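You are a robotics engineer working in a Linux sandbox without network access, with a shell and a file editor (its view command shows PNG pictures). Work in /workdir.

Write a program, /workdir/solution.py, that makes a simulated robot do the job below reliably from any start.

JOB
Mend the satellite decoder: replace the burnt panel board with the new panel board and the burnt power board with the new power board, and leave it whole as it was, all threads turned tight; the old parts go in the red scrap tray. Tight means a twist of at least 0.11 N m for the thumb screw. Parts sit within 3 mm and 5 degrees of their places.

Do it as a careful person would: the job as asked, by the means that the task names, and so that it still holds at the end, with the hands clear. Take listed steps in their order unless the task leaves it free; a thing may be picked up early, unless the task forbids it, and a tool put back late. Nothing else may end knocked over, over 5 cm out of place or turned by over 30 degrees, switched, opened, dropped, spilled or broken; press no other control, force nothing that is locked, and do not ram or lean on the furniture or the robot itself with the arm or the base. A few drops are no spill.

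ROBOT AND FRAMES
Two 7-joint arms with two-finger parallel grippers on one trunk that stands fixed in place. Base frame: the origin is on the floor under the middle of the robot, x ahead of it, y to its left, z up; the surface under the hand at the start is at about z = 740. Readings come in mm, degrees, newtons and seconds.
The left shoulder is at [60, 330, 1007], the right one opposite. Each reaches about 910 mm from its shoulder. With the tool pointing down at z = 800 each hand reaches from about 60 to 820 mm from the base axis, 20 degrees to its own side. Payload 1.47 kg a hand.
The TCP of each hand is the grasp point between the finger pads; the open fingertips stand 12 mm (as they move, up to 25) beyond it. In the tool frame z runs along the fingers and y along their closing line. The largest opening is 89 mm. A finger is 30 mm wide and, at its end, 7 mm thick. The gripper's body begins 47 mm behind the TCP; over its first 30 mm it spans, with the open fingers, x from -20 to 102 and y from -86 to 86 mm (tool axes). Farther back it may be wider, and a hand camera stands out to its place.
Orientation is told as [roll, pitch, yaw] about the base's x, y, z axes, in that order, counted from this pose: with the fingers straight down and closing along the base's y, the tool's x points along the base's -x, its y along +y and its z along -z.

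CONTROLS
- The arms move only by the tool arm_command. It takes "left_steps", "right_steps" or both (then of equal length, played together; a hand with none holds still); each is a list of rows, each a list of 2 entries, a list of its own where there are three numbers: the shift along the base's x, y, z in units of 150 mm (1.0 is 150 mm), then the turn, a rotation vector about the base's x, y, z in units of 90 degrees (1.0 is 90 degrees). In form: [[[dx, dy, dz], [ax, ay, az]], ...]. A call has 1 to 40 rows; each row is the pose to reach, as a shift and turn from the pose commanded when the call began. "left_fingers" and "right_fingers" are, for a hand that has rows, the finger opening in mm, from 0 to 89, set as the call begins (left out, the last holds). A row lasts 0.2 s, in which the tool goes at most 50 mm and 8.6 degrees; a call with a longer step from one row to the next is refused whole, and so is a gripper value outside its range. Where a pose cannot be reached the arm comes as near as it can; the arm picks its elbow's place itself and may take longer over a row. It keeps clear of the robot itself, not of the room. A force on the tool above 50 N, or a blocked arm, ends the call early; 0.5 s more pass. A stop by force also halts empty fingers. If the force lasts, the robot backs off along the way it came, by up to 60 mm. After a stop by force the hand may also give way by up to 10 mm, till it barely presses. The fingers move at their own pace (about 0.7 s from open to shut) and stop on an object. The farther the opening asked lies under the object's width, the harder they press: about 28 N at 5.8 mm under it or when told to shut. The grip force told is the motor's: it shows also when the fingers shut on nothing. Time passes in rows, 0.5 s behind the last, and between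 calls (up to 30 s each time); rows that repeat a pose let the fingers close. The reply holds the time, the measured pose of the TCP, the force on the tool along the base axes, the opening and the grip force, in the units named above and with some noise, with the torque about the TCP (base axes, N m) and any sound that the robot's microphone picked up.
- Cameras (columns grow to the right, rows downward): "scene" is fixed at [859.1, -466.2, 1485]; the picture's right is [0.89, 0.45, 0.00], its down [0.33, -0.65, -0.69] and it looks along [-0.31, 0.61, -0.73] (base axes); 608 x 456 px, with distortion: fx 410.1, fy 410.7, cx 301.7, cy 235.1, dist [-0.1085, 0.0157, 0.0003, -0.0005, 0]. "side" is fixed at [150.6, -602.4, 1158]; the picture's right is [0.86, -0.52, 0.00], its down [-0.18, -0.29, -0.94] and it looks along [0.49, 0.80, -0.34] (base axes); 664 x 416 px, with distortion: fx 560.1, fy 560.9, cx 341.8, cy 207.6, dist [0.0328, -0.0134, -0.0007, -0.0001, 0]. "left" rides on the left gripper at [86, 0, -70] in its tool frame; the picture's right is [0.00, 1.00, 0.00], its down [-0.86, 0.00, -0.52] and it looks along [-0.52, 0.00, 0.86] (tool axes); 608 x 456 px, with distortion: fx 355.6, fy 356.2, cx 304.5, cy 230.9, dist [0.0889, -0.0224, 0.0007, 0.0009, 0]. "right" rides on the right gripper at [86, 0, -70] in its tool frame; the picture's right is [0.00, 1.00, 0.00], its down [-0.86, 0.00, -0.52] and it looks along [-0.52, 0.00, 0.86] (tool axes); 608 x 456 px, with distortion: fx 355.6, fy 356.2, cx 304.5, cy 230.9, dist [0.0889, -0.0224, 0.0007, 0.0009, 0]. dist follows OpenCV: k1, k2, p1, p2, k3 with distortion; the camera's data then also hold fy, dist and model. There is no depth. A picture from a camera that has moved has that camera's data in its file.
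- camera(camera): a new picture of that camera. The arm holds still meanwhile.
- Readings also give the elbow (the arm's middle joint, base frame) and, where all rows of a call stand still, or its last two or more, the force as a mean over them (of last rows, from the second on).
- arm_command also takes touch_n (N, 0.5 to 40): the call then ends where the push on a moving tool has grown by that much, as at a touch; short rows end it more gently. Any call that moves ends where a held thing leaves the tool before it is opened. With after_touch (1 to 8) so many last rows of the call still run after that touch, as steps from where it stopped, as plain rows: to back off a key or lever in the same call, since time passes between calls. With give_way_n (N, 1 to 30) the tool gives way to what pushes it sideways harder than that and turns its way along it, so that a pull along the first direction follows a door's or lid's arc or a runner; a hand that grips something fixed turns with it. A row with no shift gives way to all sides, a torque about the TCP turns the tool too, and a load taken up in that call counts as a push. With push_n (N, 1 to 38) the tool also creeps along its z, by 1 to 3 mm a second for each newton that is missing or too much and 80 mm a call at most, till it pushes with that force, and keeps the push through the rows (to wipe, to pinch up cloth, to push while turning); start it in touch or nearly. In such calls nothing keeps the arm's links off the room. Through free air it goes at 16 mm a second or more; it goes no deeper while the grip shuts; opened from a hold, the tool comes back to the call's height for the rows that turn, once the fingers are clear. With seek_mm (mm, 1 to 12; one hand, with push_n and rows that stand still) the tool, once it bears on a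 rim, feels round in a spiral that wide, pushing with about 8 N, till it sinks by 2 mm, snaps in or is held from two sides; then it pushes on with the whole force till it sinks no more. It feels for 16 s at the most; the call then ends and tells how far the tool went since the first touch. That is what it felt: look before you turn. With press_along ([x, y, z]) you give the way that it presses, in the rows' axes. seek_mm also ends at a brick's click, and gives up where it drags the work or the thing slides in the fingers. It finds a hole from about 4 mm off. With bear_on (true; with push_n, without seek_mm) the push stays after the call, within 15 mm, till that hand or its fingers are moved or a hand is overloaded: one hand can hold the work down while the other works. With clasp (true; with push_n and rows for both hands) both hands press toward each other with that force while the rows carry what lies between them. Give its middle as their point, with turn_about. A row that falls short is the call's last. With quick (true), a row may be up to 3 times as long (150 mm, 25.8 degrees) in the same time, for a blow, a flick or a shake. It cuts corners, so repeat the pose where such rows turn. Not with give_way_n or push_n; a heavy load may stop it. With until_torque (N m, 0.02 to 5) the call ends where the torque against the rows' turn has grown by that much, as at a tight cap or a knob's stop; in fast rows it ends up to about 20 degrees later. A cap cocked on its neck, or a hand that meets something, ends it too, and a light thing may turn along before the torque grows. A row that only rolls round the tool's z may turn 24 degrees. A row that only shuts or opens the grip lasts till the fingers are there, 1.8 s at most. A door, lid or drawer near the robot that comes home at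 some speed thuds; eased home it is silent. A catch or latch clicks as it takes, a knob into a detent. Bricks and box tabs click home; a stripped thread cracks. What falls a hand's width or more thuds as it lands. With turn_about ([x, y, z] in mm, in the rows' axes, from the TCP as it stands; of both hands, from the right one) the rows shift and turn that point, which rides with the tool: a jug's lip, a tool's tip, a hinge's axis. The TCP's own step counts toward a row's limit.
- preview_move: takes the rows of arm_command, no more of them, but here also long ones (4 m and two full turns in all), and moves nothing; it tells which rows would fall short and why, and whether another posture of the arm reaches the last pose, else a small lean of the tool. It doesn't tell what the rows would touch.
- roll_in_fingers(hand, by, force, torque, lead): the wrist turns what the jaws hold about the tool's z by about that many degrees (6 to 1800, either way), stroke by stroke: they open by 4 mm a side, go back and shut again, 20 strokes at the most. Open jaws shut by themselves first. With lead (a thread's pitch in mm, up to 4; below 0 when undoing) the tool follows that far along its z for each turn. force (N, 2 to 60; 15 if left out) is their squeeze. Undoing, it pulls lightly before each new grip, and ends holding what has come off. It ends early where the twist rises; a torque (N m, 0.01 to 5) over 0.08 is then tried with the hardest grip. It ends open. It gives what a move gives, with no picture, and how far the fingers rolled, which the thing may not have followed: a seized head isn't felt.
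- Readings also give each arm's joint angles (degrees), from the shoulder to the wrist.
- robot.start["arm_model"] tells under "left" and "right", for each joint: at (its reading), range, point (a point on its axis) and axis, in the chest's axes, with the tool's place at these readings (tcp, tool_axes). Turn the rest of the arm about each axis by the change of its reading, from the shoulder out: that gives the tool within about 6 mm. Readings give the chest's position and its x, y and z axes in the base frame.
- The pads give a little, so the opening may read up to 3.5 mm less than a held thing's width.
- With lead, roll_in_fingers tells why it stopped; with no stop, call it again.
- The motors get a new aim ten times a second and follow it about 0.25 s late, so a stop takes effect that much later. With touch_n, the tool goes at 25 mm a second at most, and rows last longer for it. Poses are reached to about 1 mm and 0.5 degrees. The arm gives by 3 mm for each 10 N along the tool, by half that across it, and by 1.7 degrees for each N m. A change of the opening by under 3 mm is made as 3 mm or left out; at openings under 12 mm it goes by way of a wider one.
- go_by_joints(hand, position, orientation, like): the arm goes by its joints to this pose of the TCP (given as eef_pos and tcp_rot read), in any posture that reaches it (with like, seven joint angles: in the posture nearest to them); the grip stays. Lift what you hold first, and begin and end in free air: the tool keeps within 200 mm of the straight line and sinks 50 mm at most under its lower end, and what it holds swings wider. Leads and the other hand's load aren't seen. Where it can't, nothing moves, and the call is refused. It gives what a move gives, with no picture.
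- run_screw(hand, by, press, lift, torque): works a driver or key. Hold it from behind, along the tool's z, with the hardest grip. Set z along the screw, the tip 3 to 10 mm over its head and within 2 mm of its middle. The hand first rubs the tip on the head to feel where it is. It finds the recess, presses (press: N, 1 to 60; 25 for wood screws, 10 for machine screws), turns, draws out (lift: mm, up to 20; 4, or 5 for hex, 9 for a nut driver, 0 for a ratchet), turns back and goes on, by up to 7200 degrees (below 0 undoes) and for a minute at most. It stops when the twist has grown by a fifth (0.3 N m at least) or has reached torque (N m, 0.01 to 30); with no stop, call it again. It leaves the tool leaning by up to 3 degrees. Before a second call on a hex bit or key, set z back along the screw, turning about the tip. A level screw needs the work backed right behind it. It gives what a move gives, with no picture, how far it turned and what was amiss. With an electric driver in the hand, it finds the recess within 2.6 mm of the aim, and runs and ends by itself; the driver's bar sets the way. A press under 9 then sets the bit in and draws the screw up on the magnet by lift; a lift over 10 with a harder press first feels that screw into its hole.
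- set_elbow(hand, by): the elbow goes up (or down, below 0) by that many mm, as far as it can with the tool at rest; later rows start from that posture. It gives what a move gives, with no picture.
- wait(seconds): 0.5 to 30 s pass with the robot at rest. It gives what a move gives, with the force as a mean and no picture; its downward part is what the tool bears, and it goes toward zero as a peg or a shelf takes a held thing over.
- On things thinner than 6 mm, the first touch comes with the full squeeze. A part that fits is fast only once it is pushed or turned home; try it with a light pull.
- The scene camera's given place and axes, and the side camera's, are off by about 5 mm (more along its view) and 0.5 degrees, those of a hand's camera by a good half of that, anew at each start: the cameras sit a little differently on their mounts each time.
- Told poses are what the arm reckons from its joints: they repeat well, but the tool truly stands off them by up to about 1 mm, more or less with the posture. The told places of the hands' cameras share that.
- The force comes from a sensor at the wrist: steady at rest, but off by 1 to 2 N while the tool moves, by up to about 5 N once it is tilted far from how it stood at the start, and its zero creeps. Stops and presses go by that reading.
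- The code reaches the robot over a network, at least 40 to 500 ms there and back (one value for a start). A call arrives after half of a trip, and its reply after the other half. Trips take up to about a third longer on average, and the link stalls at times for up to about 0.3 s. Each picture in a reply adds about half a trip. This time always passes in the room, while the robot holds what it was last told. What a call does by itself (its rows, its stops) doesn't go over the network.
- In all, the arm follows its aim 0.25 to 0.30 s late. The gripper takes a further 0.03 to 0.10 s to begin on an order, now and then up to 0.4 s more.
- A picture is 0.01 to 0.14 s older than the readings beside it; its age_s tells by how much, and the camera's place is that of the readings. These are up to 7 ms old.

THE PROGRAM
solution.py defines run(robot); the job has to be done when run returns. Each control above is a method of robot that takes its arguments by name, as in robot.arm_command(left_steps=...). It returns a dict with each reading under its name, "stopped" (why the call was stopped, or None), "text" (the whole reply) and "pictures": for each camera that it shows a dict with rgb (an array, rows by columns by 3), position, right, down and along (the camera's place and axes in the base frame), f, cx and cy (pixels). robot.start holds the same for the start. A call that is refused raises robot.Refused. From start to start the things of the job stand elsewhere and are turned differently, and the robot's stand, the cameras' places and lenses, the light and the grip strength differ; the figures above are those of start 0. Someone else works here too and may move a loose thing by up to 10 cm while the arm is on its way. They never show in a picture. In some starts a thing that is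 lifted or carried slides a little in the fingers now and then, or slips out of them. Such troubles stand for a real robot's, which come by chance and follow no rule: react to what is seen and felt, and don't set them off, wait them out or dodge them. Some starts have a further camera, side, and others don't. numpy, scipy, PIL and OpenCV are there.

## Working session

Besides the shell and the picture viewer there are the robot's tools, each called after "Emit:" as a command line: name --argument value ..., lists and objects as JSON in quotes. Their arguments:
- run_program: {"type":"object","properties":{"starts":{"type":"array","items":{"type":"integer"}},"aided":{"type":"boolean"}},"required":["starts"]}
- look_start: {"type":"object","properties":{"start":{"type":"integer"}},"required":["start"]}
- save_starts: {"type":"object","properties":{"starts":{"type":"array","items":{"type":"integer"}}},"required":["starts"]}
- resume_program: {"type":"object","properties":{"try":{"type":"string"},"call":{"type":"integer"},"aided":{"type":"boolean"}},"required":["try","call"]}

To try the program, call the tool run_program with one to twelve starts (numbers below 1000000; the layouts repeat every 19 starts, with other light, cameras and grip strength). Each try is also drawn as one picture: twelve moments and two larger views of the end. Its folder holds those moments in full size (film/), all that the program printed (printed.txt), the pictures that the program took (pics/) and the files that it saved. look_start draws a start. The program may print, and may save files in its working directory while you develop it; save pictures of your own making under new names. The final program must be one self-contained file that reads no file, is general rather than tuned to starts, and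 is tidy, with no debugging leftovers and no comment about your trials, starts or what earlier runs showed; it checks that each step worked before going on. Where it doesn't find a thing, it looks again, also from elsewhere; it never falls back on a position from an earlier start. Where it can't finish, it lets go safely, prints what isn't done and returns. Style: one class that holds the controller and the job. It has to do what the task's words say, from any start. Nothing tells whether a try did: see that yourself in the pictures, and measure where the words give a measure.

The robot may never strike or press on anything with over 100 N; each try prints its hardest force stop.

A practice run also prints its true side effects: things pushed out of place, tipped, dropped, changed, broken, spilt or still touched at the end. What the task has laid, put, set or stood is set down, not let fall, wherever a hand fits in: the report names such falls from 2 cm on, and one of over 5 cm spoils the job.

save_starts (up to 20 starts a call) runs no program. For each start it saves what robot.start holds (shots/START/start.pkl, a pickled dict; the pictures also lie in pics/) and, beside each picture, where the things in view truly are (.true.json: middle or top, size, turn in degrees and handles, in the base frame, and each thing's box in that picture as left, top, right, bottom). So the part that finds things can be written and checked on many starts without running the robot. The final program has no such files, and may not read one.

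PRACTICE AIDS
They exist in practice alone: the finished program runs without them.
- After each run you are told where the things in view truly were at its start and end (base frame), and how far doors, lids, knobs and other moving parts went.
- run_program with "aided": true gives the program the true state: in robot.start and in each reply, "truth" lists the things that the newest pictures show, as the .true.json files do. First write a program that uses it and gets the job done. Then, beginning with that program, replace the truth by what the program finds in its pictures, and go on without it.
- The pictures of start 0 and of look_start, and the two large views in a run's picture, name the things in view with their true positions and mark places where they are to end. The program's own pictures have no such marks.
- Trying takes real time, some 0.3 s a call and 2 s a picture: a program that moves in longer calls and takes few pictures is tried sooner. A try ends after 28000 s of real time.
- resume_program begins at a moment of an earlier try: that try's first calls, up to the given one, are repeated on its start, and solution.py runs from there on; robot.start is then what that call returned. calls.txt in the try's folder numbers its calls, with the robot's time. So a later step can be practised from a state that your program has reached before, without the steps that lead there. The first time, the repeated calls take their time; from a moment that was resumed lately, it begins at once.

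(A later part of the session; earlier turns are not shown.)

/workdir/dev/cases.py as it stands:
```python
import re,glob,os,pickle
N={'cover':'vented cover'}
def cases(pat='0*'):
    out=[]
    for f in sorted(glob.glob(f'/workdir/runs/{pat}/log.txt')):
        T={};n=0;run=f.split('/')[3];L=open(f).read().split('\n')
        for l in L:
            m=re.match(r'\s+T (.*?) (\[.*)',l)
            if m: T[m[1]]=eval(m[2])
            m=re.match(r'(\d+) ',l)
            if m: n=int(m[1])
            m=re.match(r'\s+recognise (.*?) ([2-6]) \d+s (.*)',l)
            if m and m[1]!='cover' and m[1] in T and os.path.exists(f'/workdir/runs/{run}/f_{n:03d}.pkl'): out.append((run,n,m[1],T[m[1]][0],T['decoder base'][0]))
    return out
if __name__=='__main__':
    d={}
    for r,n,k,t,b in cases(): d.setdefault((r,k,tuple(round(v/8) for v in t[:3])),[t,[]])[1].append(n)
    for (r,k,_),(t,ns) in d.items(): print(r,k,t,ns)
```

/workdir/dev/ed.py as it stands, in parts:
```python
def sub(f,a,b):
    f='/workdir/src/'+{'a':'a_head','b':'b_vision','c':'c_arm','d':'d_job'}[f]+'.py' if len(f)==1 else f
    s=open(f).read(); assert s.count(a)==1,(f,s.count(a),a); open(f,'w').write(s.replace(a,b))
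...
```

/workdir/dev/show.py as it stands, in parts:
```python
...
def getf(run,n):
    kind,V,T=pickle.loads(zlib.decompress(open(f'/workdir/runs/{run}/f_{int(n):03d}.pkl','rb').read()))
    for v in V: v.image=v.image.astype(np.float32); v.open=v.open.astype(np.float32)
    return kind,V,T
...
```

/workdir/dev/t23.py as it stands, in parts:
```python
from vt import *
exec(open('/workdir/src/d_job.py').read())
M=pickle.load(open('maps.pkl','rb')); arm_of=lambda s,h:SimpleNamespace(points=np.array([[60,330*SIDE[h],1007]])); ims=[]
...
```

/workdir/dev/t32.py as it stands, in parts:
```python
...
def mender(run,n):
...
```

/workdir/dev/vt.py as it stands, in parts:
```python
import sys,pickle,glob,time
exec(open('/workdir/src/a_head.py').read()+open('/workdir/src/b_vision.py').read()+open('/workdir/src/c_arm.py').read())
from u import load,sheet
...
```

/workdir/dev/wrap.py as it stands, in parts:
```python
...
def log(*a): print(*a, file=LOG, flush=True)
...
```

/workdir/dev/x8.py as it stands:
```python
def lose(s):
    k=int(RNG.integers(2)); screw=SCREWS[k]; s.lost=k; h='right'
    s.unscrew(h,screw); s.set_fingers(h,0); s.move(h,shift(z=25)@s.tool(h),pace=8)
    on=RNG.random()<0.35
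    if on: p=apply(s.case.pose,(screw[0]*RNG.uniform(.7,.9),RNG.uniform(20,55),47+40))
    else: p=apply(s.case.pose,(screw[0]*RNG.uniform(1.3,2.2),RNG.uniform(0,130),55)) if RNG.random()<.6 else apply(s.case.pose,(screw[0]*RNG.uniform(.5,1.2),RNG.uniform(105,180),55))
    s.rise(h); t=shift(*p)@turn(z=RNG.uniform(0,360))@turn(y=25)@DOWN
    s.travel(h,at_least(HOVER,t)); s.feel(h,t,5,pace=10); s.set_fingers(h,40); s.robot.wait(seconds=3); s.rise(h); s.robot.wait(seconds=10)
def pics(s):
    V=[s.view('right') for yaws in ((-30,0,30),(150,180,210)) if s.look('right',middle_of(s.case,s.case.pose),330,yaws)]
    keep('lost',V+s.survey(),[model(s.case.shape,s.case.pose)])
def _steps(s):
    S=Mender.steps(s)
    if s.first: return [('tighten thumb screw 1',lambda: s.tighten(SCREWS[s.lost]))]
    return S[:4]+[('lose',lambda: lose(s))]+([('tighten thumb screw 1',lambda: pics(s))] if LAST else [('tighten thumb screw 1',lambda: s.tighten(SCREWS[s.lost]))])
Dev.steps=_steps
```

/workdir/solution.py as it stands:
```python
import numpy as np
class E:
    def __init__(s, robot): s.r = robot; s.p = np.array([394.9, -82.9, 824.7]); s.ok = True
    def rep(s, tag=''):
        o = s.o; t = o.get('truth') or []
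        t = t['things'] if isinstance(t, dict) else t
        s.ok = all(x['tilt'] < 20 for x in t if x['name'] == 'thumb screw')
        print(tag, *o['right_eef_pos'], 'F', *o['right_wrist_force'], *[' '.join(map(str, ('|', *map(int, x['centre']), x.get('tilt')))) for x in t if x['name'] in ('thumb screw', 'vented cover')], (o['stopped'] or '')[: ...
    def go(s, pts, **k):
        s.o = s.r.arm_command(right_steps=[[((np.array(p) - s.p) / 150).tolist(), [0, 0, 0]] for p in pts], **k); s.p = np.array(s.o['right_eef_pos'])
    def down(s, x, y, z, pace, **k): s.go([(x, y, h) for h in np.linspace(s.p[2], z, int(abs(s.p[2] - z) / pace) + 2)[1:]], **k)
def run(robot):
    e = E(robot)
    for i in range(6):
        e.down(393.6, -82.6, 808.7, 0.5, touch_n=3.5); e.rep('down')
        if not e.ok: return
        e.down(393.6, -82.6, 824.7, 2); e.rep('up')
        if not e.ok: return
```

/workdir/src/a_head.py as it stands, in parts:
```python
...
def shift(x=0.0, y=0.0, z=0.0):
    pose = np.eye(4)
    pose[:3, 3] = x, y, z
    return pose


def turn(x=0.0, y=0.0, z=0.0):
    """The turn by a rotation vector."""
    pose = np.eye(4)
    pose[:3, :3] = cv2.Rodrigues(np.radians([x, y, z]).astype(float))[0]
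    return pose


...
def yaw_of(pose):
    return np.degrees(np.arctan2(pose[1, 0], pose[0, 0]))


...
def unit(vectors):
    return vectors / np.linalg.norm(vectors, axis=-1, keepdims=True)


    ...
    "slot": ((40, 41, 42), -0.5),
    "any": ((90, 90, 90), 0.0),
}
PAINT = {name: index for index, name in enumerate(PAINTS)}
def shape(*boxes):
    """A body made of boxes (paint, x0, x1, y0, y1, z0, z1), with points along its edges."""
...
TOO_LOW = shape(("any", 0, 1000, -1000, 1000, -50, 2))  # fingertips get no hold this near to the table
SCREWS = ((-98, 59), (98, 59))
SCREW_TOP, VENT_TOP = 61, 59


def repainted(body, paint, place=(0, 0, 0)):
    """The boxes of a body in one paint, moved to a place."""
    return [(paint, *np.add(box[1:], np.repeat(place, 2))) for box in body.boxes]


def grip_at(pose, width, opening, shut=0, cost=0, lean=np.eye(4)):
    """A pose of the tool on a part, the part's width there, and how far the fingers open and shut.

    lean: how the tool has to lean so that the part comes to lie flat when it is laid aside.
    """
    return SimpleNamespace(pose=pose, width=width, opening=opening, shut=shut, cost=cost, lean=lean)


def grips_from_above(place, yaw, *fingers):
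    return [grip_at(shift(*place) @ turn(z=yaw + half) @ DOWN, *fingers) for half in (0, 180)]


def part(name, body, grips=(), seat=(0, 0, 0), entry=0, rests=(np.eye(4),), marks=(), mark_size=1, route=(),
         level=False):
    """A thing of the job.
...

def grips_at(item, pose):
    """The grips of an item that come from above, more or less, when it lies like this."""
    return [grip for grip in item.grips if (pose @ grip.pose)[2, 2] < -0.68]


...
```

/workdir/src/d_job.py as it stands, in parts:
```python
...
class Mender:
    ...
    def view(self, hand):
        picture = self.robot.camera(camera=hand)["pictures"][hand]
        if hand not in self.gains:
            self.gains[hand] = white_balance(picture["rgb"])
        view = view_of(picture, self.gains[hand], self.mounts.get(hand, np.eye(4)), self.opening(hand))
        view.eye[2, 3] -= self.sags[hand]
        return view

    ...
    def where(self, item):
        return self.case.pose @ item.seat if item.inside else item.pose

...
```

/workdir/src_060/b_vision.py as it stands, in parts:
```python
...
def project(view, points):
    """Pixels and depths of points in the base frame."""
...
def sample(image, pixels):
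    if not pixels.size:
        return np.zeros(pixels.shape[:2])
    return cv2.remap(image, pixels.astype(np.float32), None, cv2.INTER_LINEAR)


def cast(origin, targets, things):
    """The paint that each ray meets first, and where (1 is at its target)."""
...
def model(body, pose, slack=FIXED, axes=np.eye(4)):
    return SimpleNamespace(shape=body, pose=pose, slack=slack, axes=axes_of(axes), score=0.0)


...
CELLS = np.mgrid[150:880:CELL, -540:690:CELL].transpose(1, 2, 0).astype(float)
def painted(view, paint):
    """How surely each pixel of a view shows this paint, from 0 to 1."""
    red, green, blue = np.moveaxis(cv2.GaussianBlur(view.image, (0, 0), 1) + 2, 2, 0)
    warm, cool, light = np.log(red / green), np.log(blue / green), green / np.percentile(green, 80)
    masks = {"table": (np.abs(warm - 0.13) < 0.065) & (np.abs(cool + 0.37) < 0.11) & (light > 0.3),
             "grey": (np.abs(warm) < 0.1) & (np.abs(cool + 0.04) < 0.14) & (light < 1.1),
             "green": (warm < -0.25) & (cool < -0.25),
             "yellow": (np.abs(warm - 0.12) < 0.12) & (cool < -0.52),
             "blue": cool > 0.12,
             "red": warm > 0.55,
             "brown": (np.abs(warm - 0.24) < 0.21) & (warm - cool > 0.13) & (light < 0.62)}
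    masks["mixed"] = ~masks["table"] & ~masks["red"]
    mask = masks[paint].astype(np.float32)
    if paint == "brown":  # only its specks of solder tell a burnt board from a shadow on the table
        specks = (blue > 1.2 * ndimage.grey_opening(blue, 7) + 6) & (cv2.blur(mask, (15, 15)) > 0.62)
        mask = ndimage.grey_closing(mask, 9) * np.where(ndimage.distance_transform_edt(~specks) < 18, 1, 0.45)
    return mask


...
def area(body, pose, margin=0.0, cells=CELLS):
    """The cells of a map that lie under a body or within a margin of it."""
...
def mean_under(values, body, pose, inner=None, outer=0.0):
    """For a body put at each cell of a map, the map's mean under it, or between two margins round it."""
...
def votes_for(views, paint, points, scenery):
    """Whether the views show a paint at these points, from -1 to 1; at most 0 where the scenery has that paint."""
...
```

```bash
cd /workdir && python build.py final && cat dev/t53.py dev/t32.py; cd dev && python t53.py; ls -la ../v/a.png; for d in ../runs/063_*; do ls $d/f_*.pkl | tail -1; ls $d/state_* | tr '\n' ' '; grep 'T thumb' $d/log.txt | tail -1; done
```

```text
from t32 import *
fs=sorted(int(x.split('_')[-1][:-4]) for x in glob.glob('/workdir/runs/059_start103/f_*.pkl'))
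tiles=[]
def crop(v,p,r):
    px,d=project(v,np.array([p],float)); h=r*v.focal[0]/d[0]
    M=np.array([[120/h,0,120-px[0,0]*120/h],[0,120/h,120-px[0,1]*120/h]])
    return cv2.warpAffine(np.clip(v.image,0,255).astype(np.uint8),M,(240,240),flags=cv2.INTER_CUBIC)
_,V,_=getf('059_start103',fs[0]); tiles+=[crop(v,(488,-245,747),40) for v in V[2:]]
_,V,_=getf('059_start103',fs[1]); tiles+=[crop(v,(488,-245,747),20) for v in V]
_,V,_=getf('059_start103',fs[2]); tiles+=[crop(v,p,20) for v,p in zip(V,[(509,-117,787)]*2+[(509,79,793)])]
while len(tiles)%5: tiles.append(tiles[0]*0)
cv2.imwrite('/workdir/v/a.png',np.vstack([np.hstack(tiles[i:i+5]) for i in range(0,len(tiles),5)])[...,::-1])
import sys; sys.path.insert(0,'/workdir')
from t9 import getf,time,desc
from cases import cases
from solution import *
import pickle,zlib,glob
def mender(run,n):
    f=max((int(x.split('_')[-1][:-4]),x) for x in glob.glob(f'/workdir/runs/{run}/state_*.pkl') if int(x.split('_')[-1][:-4])<=n)[1]
    st=pickle.loads(zlib.decompress(open(f,'rb').read()))
    m=Mender(SimpleNamespace(start=pickle.load(open('/workdir/shots/0/start.pkl','rb'))))
    for k in ('reading','arms','home','clutter','mounts','gains'): setattr(m,k,st[k])
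    for a,b in zip(m.parts,st['parts']):
        for k in ('pose','view','inside','in_hand'): setattr(a,k,getattr(b,k))
    p=m.cover.pose; m.set_inside(m.cover,m.cover.inside); m.cover.pose=p
    return m
if __name__=='__main__':
  seen=set()
  for r,n,k,t,b in cases():
    if len(sys.argv)>1 and not any(a in f'{r}:{n}' for a in sys.argv[1:]): continue
    key=(r,k,tuple(round(v/10) for v in t[:3]))
    if key in seen: continue
    _,V,T=getf(r,n); m=mender(r,n); it=next(p for p in m.parts if p.name==k)
    if length(middle_of(it,T[0].pose)-t[:3])>9: continue
    seen.add(key)
    it.pose,it.view=T[0].pose,V[-1]; t0=time.time()
    c,g=m.easiest_grip('left' if 'new' in k else 'right',it,[it.pose]); rel=inverse(m.case.pose)@it.pose
    if g is None: print(r,n,k[:9],'NONE'); continue
    S=m.obstacles(it); B=np.array([blocked(gripper(q.opening),it.pose@q.pose,S) for q in grips_at(it,it.pose)])
    print(r,n,k[:9],rel[:3,3].round(),f't{t[4]} cost {c:.0f} blk {blocked(gripper(g.opening),it.pose@g.pose,S):.2f} free {(B<.3).sum()}/{len(B)} w{g.width} o{g.opening}',g.pose[:3,3].round(),f'{time.time()-t0:.1f}s')
-rw-r--r-- 1 agent agent 465817 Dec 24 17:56 ../v/a.png
../runs/063_start124/f_094.pkl
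../runs/063_start124/state_0.pkl ../runs/063_start124/state_37.pkl ../runs/063_start124/state_80.pkl ../runs/063_start124/state_9.pkl       T thumb screw [(598.0, 20.0, 751.0, -108.0, 180), (508.0, -120.0, 789.0, -90.0, 0)]
../runs/063_start125/f_094.pkl
../runs/063_start125/state_0.pkl ../runs/063_start125/state_37.pkl ../runs/063_start125/state_80.pkl ../runs/063_start125/state_9.pkl       T thumb screw [(508.0, 114.0, 789.0, -90.0, 0), (560.0, -87.0, 751.0, 88.0, 180)]
../runs/063_start126/f_094.pkl
../runs/063_start126/state_0.pkl ../runs/063_start126/state_37.pkl ../runs/063_start126/state_80.pkl ../runs/063_start126/state_9.pkl       T thumb screw [(575.0, 184.0, 748.0, -167.0, 90), (511.0, -80.0, 789.0, -90.0, 0)]
../runs/063_start127/f_096.pkl
../runs/063_start127/state_0.pkl ../runs/063_start127/state_37.pkl ../runs/063_start127/state_51.pkl ../runs/063_start127/state_81.pkl ../runs/063_start127/state_9.pkl       T thumb screw [(614.0, 51.0, 748.0, 83.0, 90), (510.0, -81.0, 789.0, -90.0, 0)]
../runs/063_start128/f_094.pkl
../runs/063_start128/state_0.pkl ../runs/063_start128/state_37.pkl ../runs/063_start128/state_80.pkl ../runs/063_start128/state_9.pkl       T thumb screw [(461.0, 180.0, 748.0, -157.0, 90), (509.0, -120.0, 789.0, -90.0, 0)]
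../runs/063_start129/f_095.pkl
../runs/063_start129/state_0.pkl ../runs/063_start129/state_37.pkl ../runs/063_start129/state_80.pkl ../runs/063_start129/state_9.pkl       T thumb screw [(482.0, 214.0, 753.0, -16.0, 162), (509.0, -118.0, 789.0, -90.0, 0)]
../runs/063_start130/f_094.pkl
../runs/063_start130/state_0.pkl ../runs/063_start130/state_37.pkl ../runs/063_start130/state_80.pkl ../runs/063_start130/state_9.pkl       T thumb screw [(595.0, 79.0, 748.0, -169.0, 90), (511.0, -117.0, 789.0, -90.0, 0)]
../runs/063_start131/f_094.pkl
../runs/063_start131/state_0.pkl ../runs/063_start131/state_37.pkl ../runs/063_start131/state_80.pkl ../runs/063_start131/state_9.pkl       T thumb screw [(510.0, 77.0, 789.0, -90.0, 0), (512.0, -204.0, 748.0, -171.0, 90)]
```

```bash
cd /workdir/dev && cat > t60.py <<'EOF'
from t32 import *
C={124:(598,20,751),125:(560,-87,751),126:(575,184,748),127:(614,51,748),128:(461,180,748),129:(482,214,753),130:(595,79,748),131:(512,-204,748)}
def last(s):
    r=f'063_start{s}'; n=max(int(x.split('_')[-1][:-4]) for x in glob.glob(f'/workdir/runs/{r}/f_*.pkl')); return r,n
def crop(v,p,r,S=160):
    px,d=project(v,np.array([p],float)); h=r*v.focal[0]/d[0]; k=S/2/h
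    M=np.array([[k,0,S/2-px[0,0]*k],[0,k,S/2-px[0,1]*k]])
    return cv2.warpAffine(np.clip(v.image,0,255).astype(np.uint8),M,(S,S),flags=cv2.INTER_CUBIC)
if __name__=='__main__':
    rows=[]
    for s,p in C.items():
        _,V,_=getf(*last(s)); t=[crop(v,p,30) for v in V]; t+=[t[0]*0]*(6-len(t)); rows.append(np.vstack(t))
    cv2.imwrite('/workdir/v/b.png',np.hstack(rows)[...,::-1])
EOF
python t60.py
```

```text
(no output)
```

View /workdir/v/a.png

```text
The path /workdir/v/a.png does not exist. Please provide a valid path.
```

View /workdir/v/b.png

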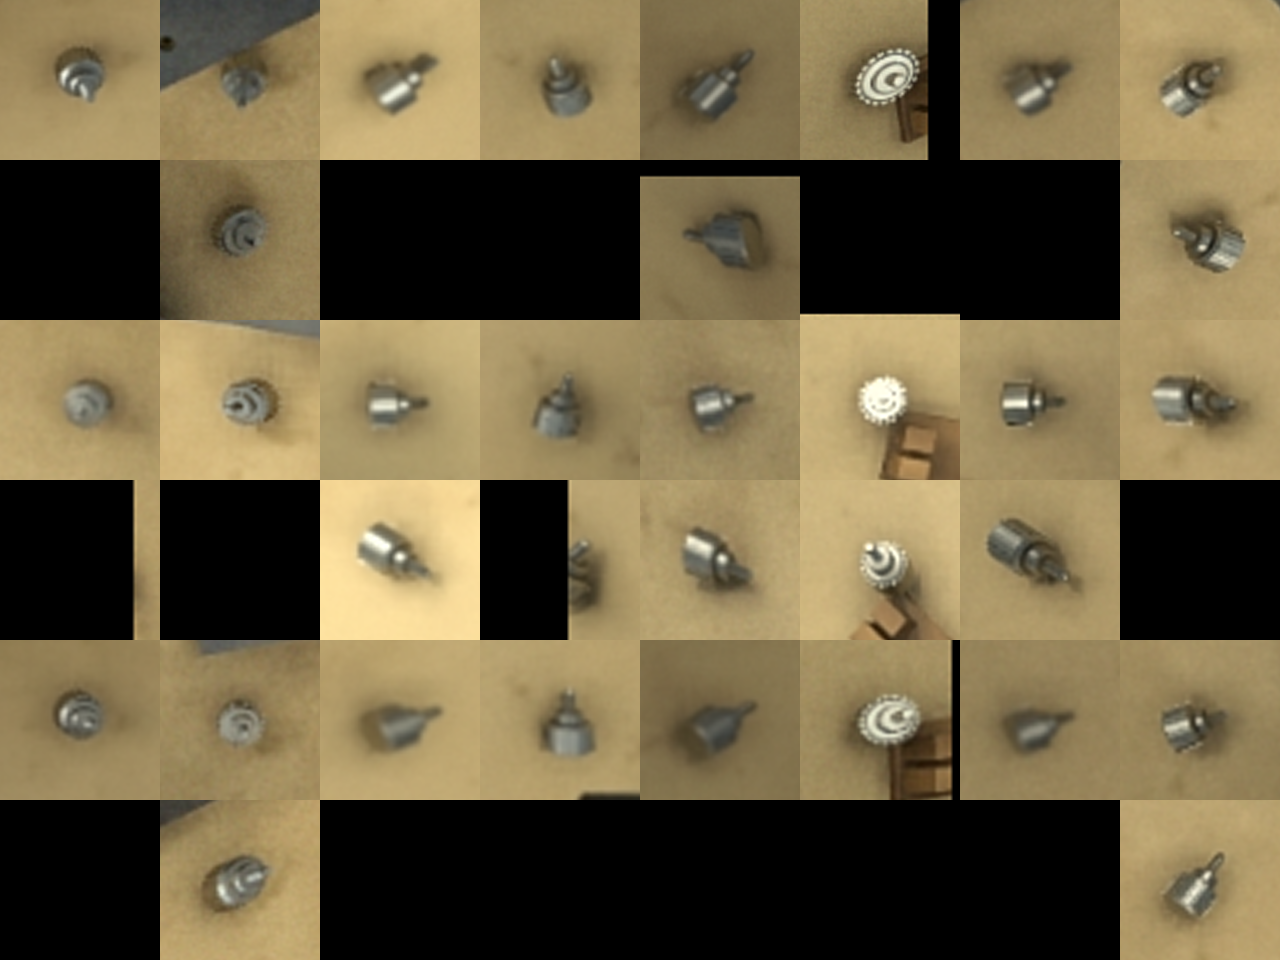

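```bash
cd /workdir/dev && cat > t61.py <<'EOF'
from t60 import *
rows=[]
for r,p,n0 in (('060_start118',(501,119,794),281),('064_start136',(418,-26,793),304),('064_start136',(566,-183,748),304),('064_start133',(661,-105,752),156),('064_start133',(588,87,751),315)):
    t=[]
    for n in sorted(int(x.split('_')[-1][:-4]) for x in glob.glob(f'/workdir/runs/{r}/f_*.pkl')):
        if n>=n0 and len(t)<6:
            for v in getf(r,n)[1]:
                px=project(v,np.array([p],float))[0]
                if sample(v.open,px[None])[0,0]>.9: t.append(crop(v,p,40,200))
    t=t[:6]; t+=[np.zeros((200,200,3),np.uint8)]*(6-len(t)); rows.append(np.hstack(t))
cv2.imwrite('/workdir/v/c.png',np.vstack(rows)[...,::-1])
EOF
python t61.py; ls ../v
```

```text
b.png
c.png
scenes.png
side0.png
```

View /workdir/v/c.png

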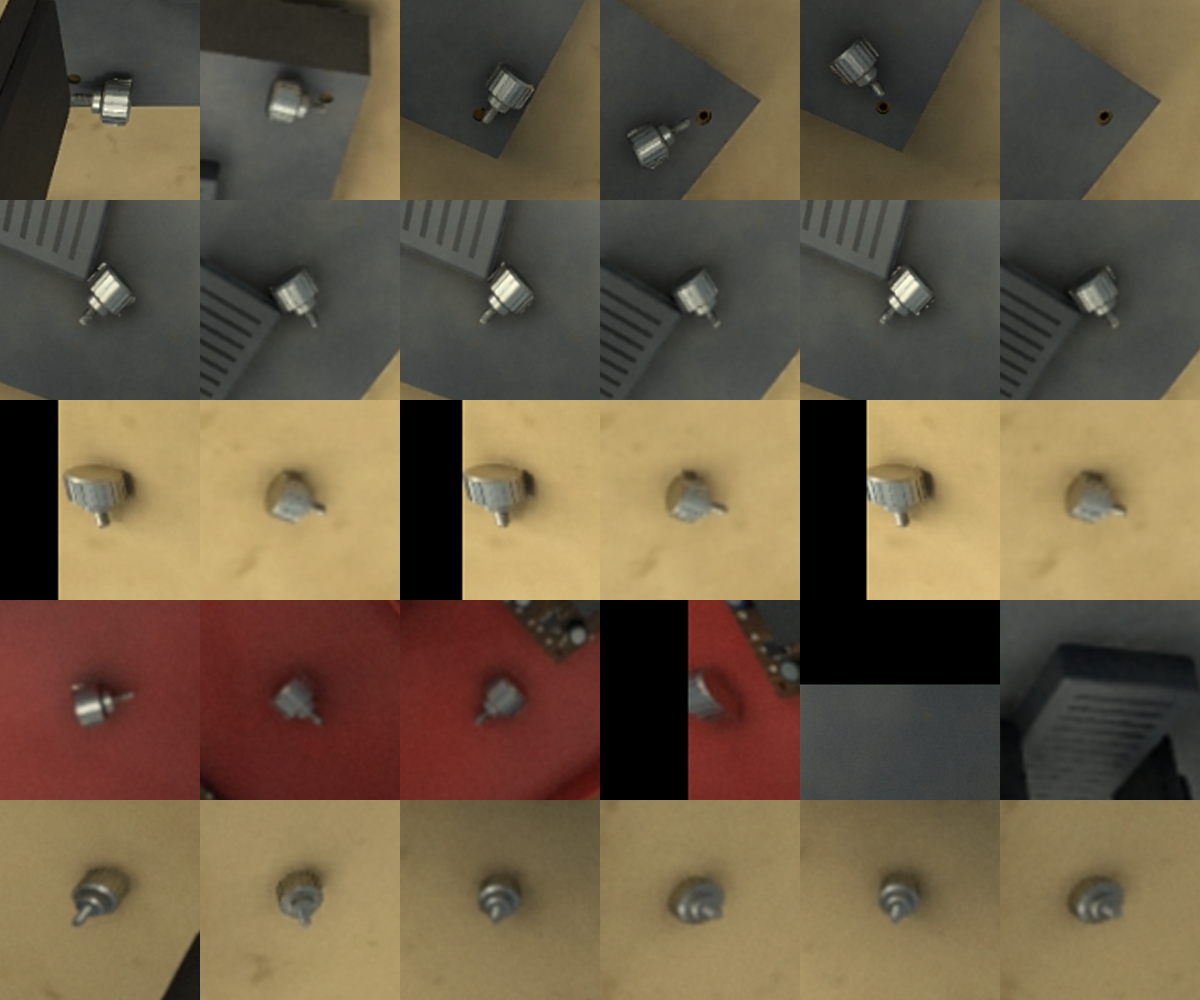

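```bash
cd /workdir && cp -r src src_064
cat dev/ed.py; cat > /tmp/e.py <<'EOF'
from ed import *
sub('a','''    "any": ((90, 90, 90), 0.0),
''','''    "steel": ((120, 120, 120), 0.0),
    "any": ((90, 90, 90), 0.0),
''')
sub('a','''SCREWS = ((-98, 59), (98, 59))
SCREW_TOP, VENT_TOP = 61, 59
''','''# A thumb screw's frame: x runs from the middle of its head to its tip; z is up when it lies on its side.
SCREW = shape(("steel", -6, 6, -8, 8, -8, 8), ("steel", 6, 16, -2, 2, -2, 2))
HOLES = ((-98, 59), (98, 59))
SCREW_TOP, VENT_TOP = 61, 59
''')
sub('a','''def grips_at(item, pose):''','''def thumb_screw():
    across = [grip_at(shift(x, 0, 19) @ turn(z=half) @ DOWN, 16, 27, cost=5 * abs(x))
              for x, half in product((0, -10, 10), (0, 180))]
    lengthwise = [grip for y in (-10, 10) for grip in grips_from_above((5, y, 18), 90, 22.5, 32, 0, 100)]
    head_down = [grip_at(turn(x=roll) @ turn(y=90) @ shift(-11, 0, 21) @ DOWN, 16, 27, lean=turn(y=65))
                 for roll in range(0, 360, 30)]
    from_behind = grip_at(shift(-2, 0, -6.5) @ turn(z=180) @ turn(y=65) @ DOWN @ shift(15, 0, -TIP), 16, 27)
    return part("thumb screw", SCREW, [*across, *lengthwise, *head_down, from_behind])


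def grips_at(item, pose):''')
sub('b','''    masks = {"table":''','''    if paint == "steel":  # it mirrors the room, so it is bluer or brighter than what it lies on
        disc = cv2.getStructuringElement(cv2.MORPH_ELLIPSE, [int(28 * view.focal[0] / (view.eye[2, 3] - TABLE))] * 2)
        rises = [cv2.morphologyEx(tone, cv2.MORPH_TOPHAT, disc) for tone in (cool - warm, np.log(blue))]
        return np.clip(np.max(rises, 0) / 0.15 - 0.8, 0, 1)
    masks = {"table":''')
open('/workdir/src/b_vision.py','a').write('''

def resting(cells, scenery):
    """Points a screw's radius above the table, or above the scenery on it, for a grid of places."""
    points = np.insert(cells, 2, TABLE, 2).reshape(-1, 3)
    points[:, 2] += 108 - 100 * np.minimum(cast(points + (0, 0, 100), points, scenery)[1], 1)
    return points.reshape(*cells.shape[:2], 3)


def glints(views, scenery, elsewhere):
    """Points at which a patch of steel as big as a screw's head lies, the likeliest first."""
    points = resting(CELLS, scenery)
    votes, head = votes_for(views, "steel", points, scenery), shape(("steel", -3, 3, -3, 3, 0, 1))
    matches = (mean_under(votes, head, np.eye(4)) - mean_under(votes, head, np.eye(4), 9, 18)) * ~elsewhere
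    while matches.max() > 0.4:
        cell = np.unravel_index(matches.argmax(), matches.shape)
        matches[length(CELLS - CELLS[cell], axis=2) < 25] = 0
        yield points[cell]


def recognise_screw(view, point, scenery):
    """The pose of a screw near a point in a view from straight above, on its side or on its head; None if none."""
    points = np.insert(np.mgrid[-40:41, -40:41].transpose(1, 2, 0) + point[:2], 2, point[2], 2)
    votes = 2 * votes_for([view], "steel", points, scenery) + 0.5
    cells, yaws, maps = np.mgrid[-20:21, -20:21].transpose(1, 2, 0), range(0, 360, 6), []
    for yaw in yaws:
        x, y = np.moveaxis(cells @ turn(z=yaw)[:2, :2], 2, 0)
        head, shank = np.hypot(x, y) < 6, (np.abs(x - 12) < 3) & (np.abs(y) < 1.5)
        rim = (np.hypot(x, y) < 13) & ((x < -7) | (np.abs(y) > np.where(x < 8, 8, 4)))
        maps.append([cv2.filter2D(votes, -1, stencil / stencil.sum())[20:-20, 20:-20] for stencil in (head, shank, rim)])
    head, shank, rim = np.moveaxis(maps, 1, 0)
    best = np.unravel_index((head + shank / 3 - rim).argmax(), head.shape)
    if head[best] - rim[best] < 0.9:
        return None
    place = resting(points[20:-20, 20:-20, :2], scenery)[best[1:]]
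    return shift(*place) @ turn(z=yaws[best[0]]) @ (np.eye(4) if shank[best] > -0.4 else shift(z=-2) @ turn(y=-90))
''')
s=open('/workdir/src/d_job.py').read().replace('SCREWS','HOLES'); open('/workdir/src/d_job.py','w').write(s)
EOF
PYTHONPATH=$PYTHONPATH:/workdir/dev python /tmp/e.py && sed -i 's/SCREWS/HOLES/g' dev/x8.py && python build.py final && cd dev && cat > t62.py <<'EOF'
from t60 import *
tiles=[]
for s,p in C.items():
    r,n=last(s); _,V,T=getf(r,n); m=mender(r,n)
    sc=[model(shape(*COVER.boxes[:3],*repainted(shape(COVER.boxes[3]),'steel')),T[0].pose)]
    el=np.any([area(o.shape,o.pose,6) for o in (m.new_panel,m.new_power) if o.pose is not None],0)
    t0=time.time(); G=list(glints(V[-4:],sc,el))
    print(s,p,f'{time.time()-t0:.1f}s',len(G),[i for i,g in enumerate(G) if length(g-p)<15],[tuple(map(int,g)) for g in G[:7]])
    for v in V:
        if sample(v.open,project(v,np.array([p],float))[0][None])[0,0]>.9:
            d=unit(v.eye[:3,3]-p); P=recognise_screw(v,np.array(p,float),sc)
            print('    ',f'{np.degrees(np.arccos(d[2])):.0f}',None if P is None else (P[:3,3].round(),round(yaw_of(P)),P[2,0].round()))
    pts=resting(CELLS,sc); vo=votes_for(V[-4:],'steel',pts,sc); tiles.append(np.clip((vo+1)*127,0,255).astype(np.uint8)[::-1,::-1])
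cv2.imwrite('/workdir/v/d.png',np.vstack([np.hstack(tiles[i:i+3]) for i in (0,3)]+[np.hstack(tiles[6:]+[tiles[0]*0])]))
EOF
python t62.py
```

```text
def sub(f,a,b):
    f='/workdir/src/'+{'a':'a_head','b':'b_vision','c':'c_arm','d':'d_job'}[f]+'.py' if len(f)==1 else f
    s=open(f).read(); assert s.count(a)==1,(f,s.count(a),a); open(f,'w').write(s.replace(a,b))
def between(f,a,b,new):
    f='/workdir/src/'+{'a':'a_head','b':'b_vision','c':'c_arm','d':'d_job'}[f]+'.py' if len(f)==1 else f
    s=open(f).read(); assert s.count(a)==1,(s.count(a),a); i=s.index(a); j=s.index(b,i+1); open(f,'w').write(s[:i]+new+s[j:])
124 (598, 20, 751) 0.4s 20 [1] [(510, -120, 795), (600, 21, 748), (516, 81, 795), (633, -285, 748), (633, -249, 748), (762, -348, 748), (549, 354, 748)]
     37 (array([594.,  21., 748.]), 0, np.float64(0.0))
     21 (array([599.,  20., 748.]), 78, np.float64(0.0))
     24 (array([597.,  23., 748.]), -102, np.float64(0.0))
125 (560, -87, 751) 0.4s 45 [0] [(561, -87, 748), (510, 117, 795), (519, -84, 795), (765, -294, 748), (546, -504, 748), (633, -192, 748), (636, -231, 748)]
     39 (array([561., -86., 748.]), -36, np.float64(0.0))
     26 (array([562., -89., 748.]), 84, np.float64(0.0))
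     27 (array([560., -83., 748.]), -66, np.float64(0.0))
     15 (array([561., -90., 748.]), 66, np.float64(0.0))
     33 (array([560., -90., 748.]), 72, np.float64(0.0))
126 (575, 184, 748) 0.4s 37 [2] [(513, 123, 795), (513, -81, 795), (576, 183, 748), (540, -504, 748), (822, 243, 748), (549, 279, 748), (639, -507, 748)]
     37 (array([579., 181., 746.]), 114, np.float64(1.0))
     19 (array([579., 178., 746.]), 102, np.float64(1.0))
     26 (array([577., 175., 748.]), 102, np.float64(0.0))
     35 (array([578., 183., 746.]), 102, np.float64(1.0))
127 (614, 51, 748) 0.4s 48 [2] [(510, -81, 795), (516, 123, 795), (618, 51, 748), (645, -504, 748), (732, 261, 748), (570, -537, 748), (714, -297, 748)]
     39 (array([625.,  50., 748.]), 174, np.float64(0.0))
     22 (array([623.,  50., 748.]), 168, np.float64(0.0))
     27 (array([618.,  53., 748.]), 42, np.float64(0.0))
128 (461, 180, 748) 0.4s 35 [0] [(462, 177, 748), (510, -120, 795), (519, 81, 794), (507, 234, 748), (801, 129, 748), (729, 258, 748), (852, 96, 748)]
     28 (array([465., 177., 748.]), 120, np.float64(0.0))
     27 (array([463., 177., 748.]), 114, np.float64(0.0))
     9 (array([462., 178., 746.]), -6, np.float64(1.0))
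     21 (array([465., 174., 748.]), 114, np.float64(0.0))
     32 (array([464., 178., 746.]), 114, np.float64(1.0))
129 (482, 214, 753) 0.4s 27 [1] [(510, -117, 795), (483, 216, 748), (516, 84, 795), (801, 366, 748), (837, 147, 748), (840, 228, 748), (762, -63, 748)]
     34 (array([479., 212., 748.]), 60, np.float64(0.0))
     14 (array([485., 215., 748.]), 180, np.float64(0.0))
     18 (array([483., 216., 748.]), 48, np.float64(0.0))
     36 (array([483., 221., 748.]), -90, np.float64(0.0))
130 (595, 79, 748) 0.4s 28 [1] [(510, -117, 795), (597, 75, 748), (519, 84, 795), (714, -174, 748), (753, -66, 748), (846, 219, 748), (840, 138, 748)]
     37 (array([600.,  73., 748.]), 114, np.float64(0.0))
     19 (array([599.,  71., 746.]), 114, np.float64(1.0))
     35 (array([598.,  69., 748.]), 102, np.float64(0.0))
     28 (array([599.,  76., 746.]), 102, np.float64(1.0))
131 (512, -204, 748) 0.4s 23 [0] [(513, -210, 748), (516, 78, 794), (519, -123, 795), (600, 303, 748), (684, -291, 748), (600, 183, 748), (684, -318, 748)]
     42 (array([ 516., -217.,  748.]), 102, np.float64(0.0))
     37 (array([ 513., -215.,  748.]), 96, np.float64(0.0))
     35 (array([ 515., -213.,  748.]), 102, np.float64(0.0))
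     14 (array([ 514., -213.,  748.]), 96, np.float64(0.0))
     20 (array([ 514., -209.,  746.]), 102, np.float64(1.0))
```

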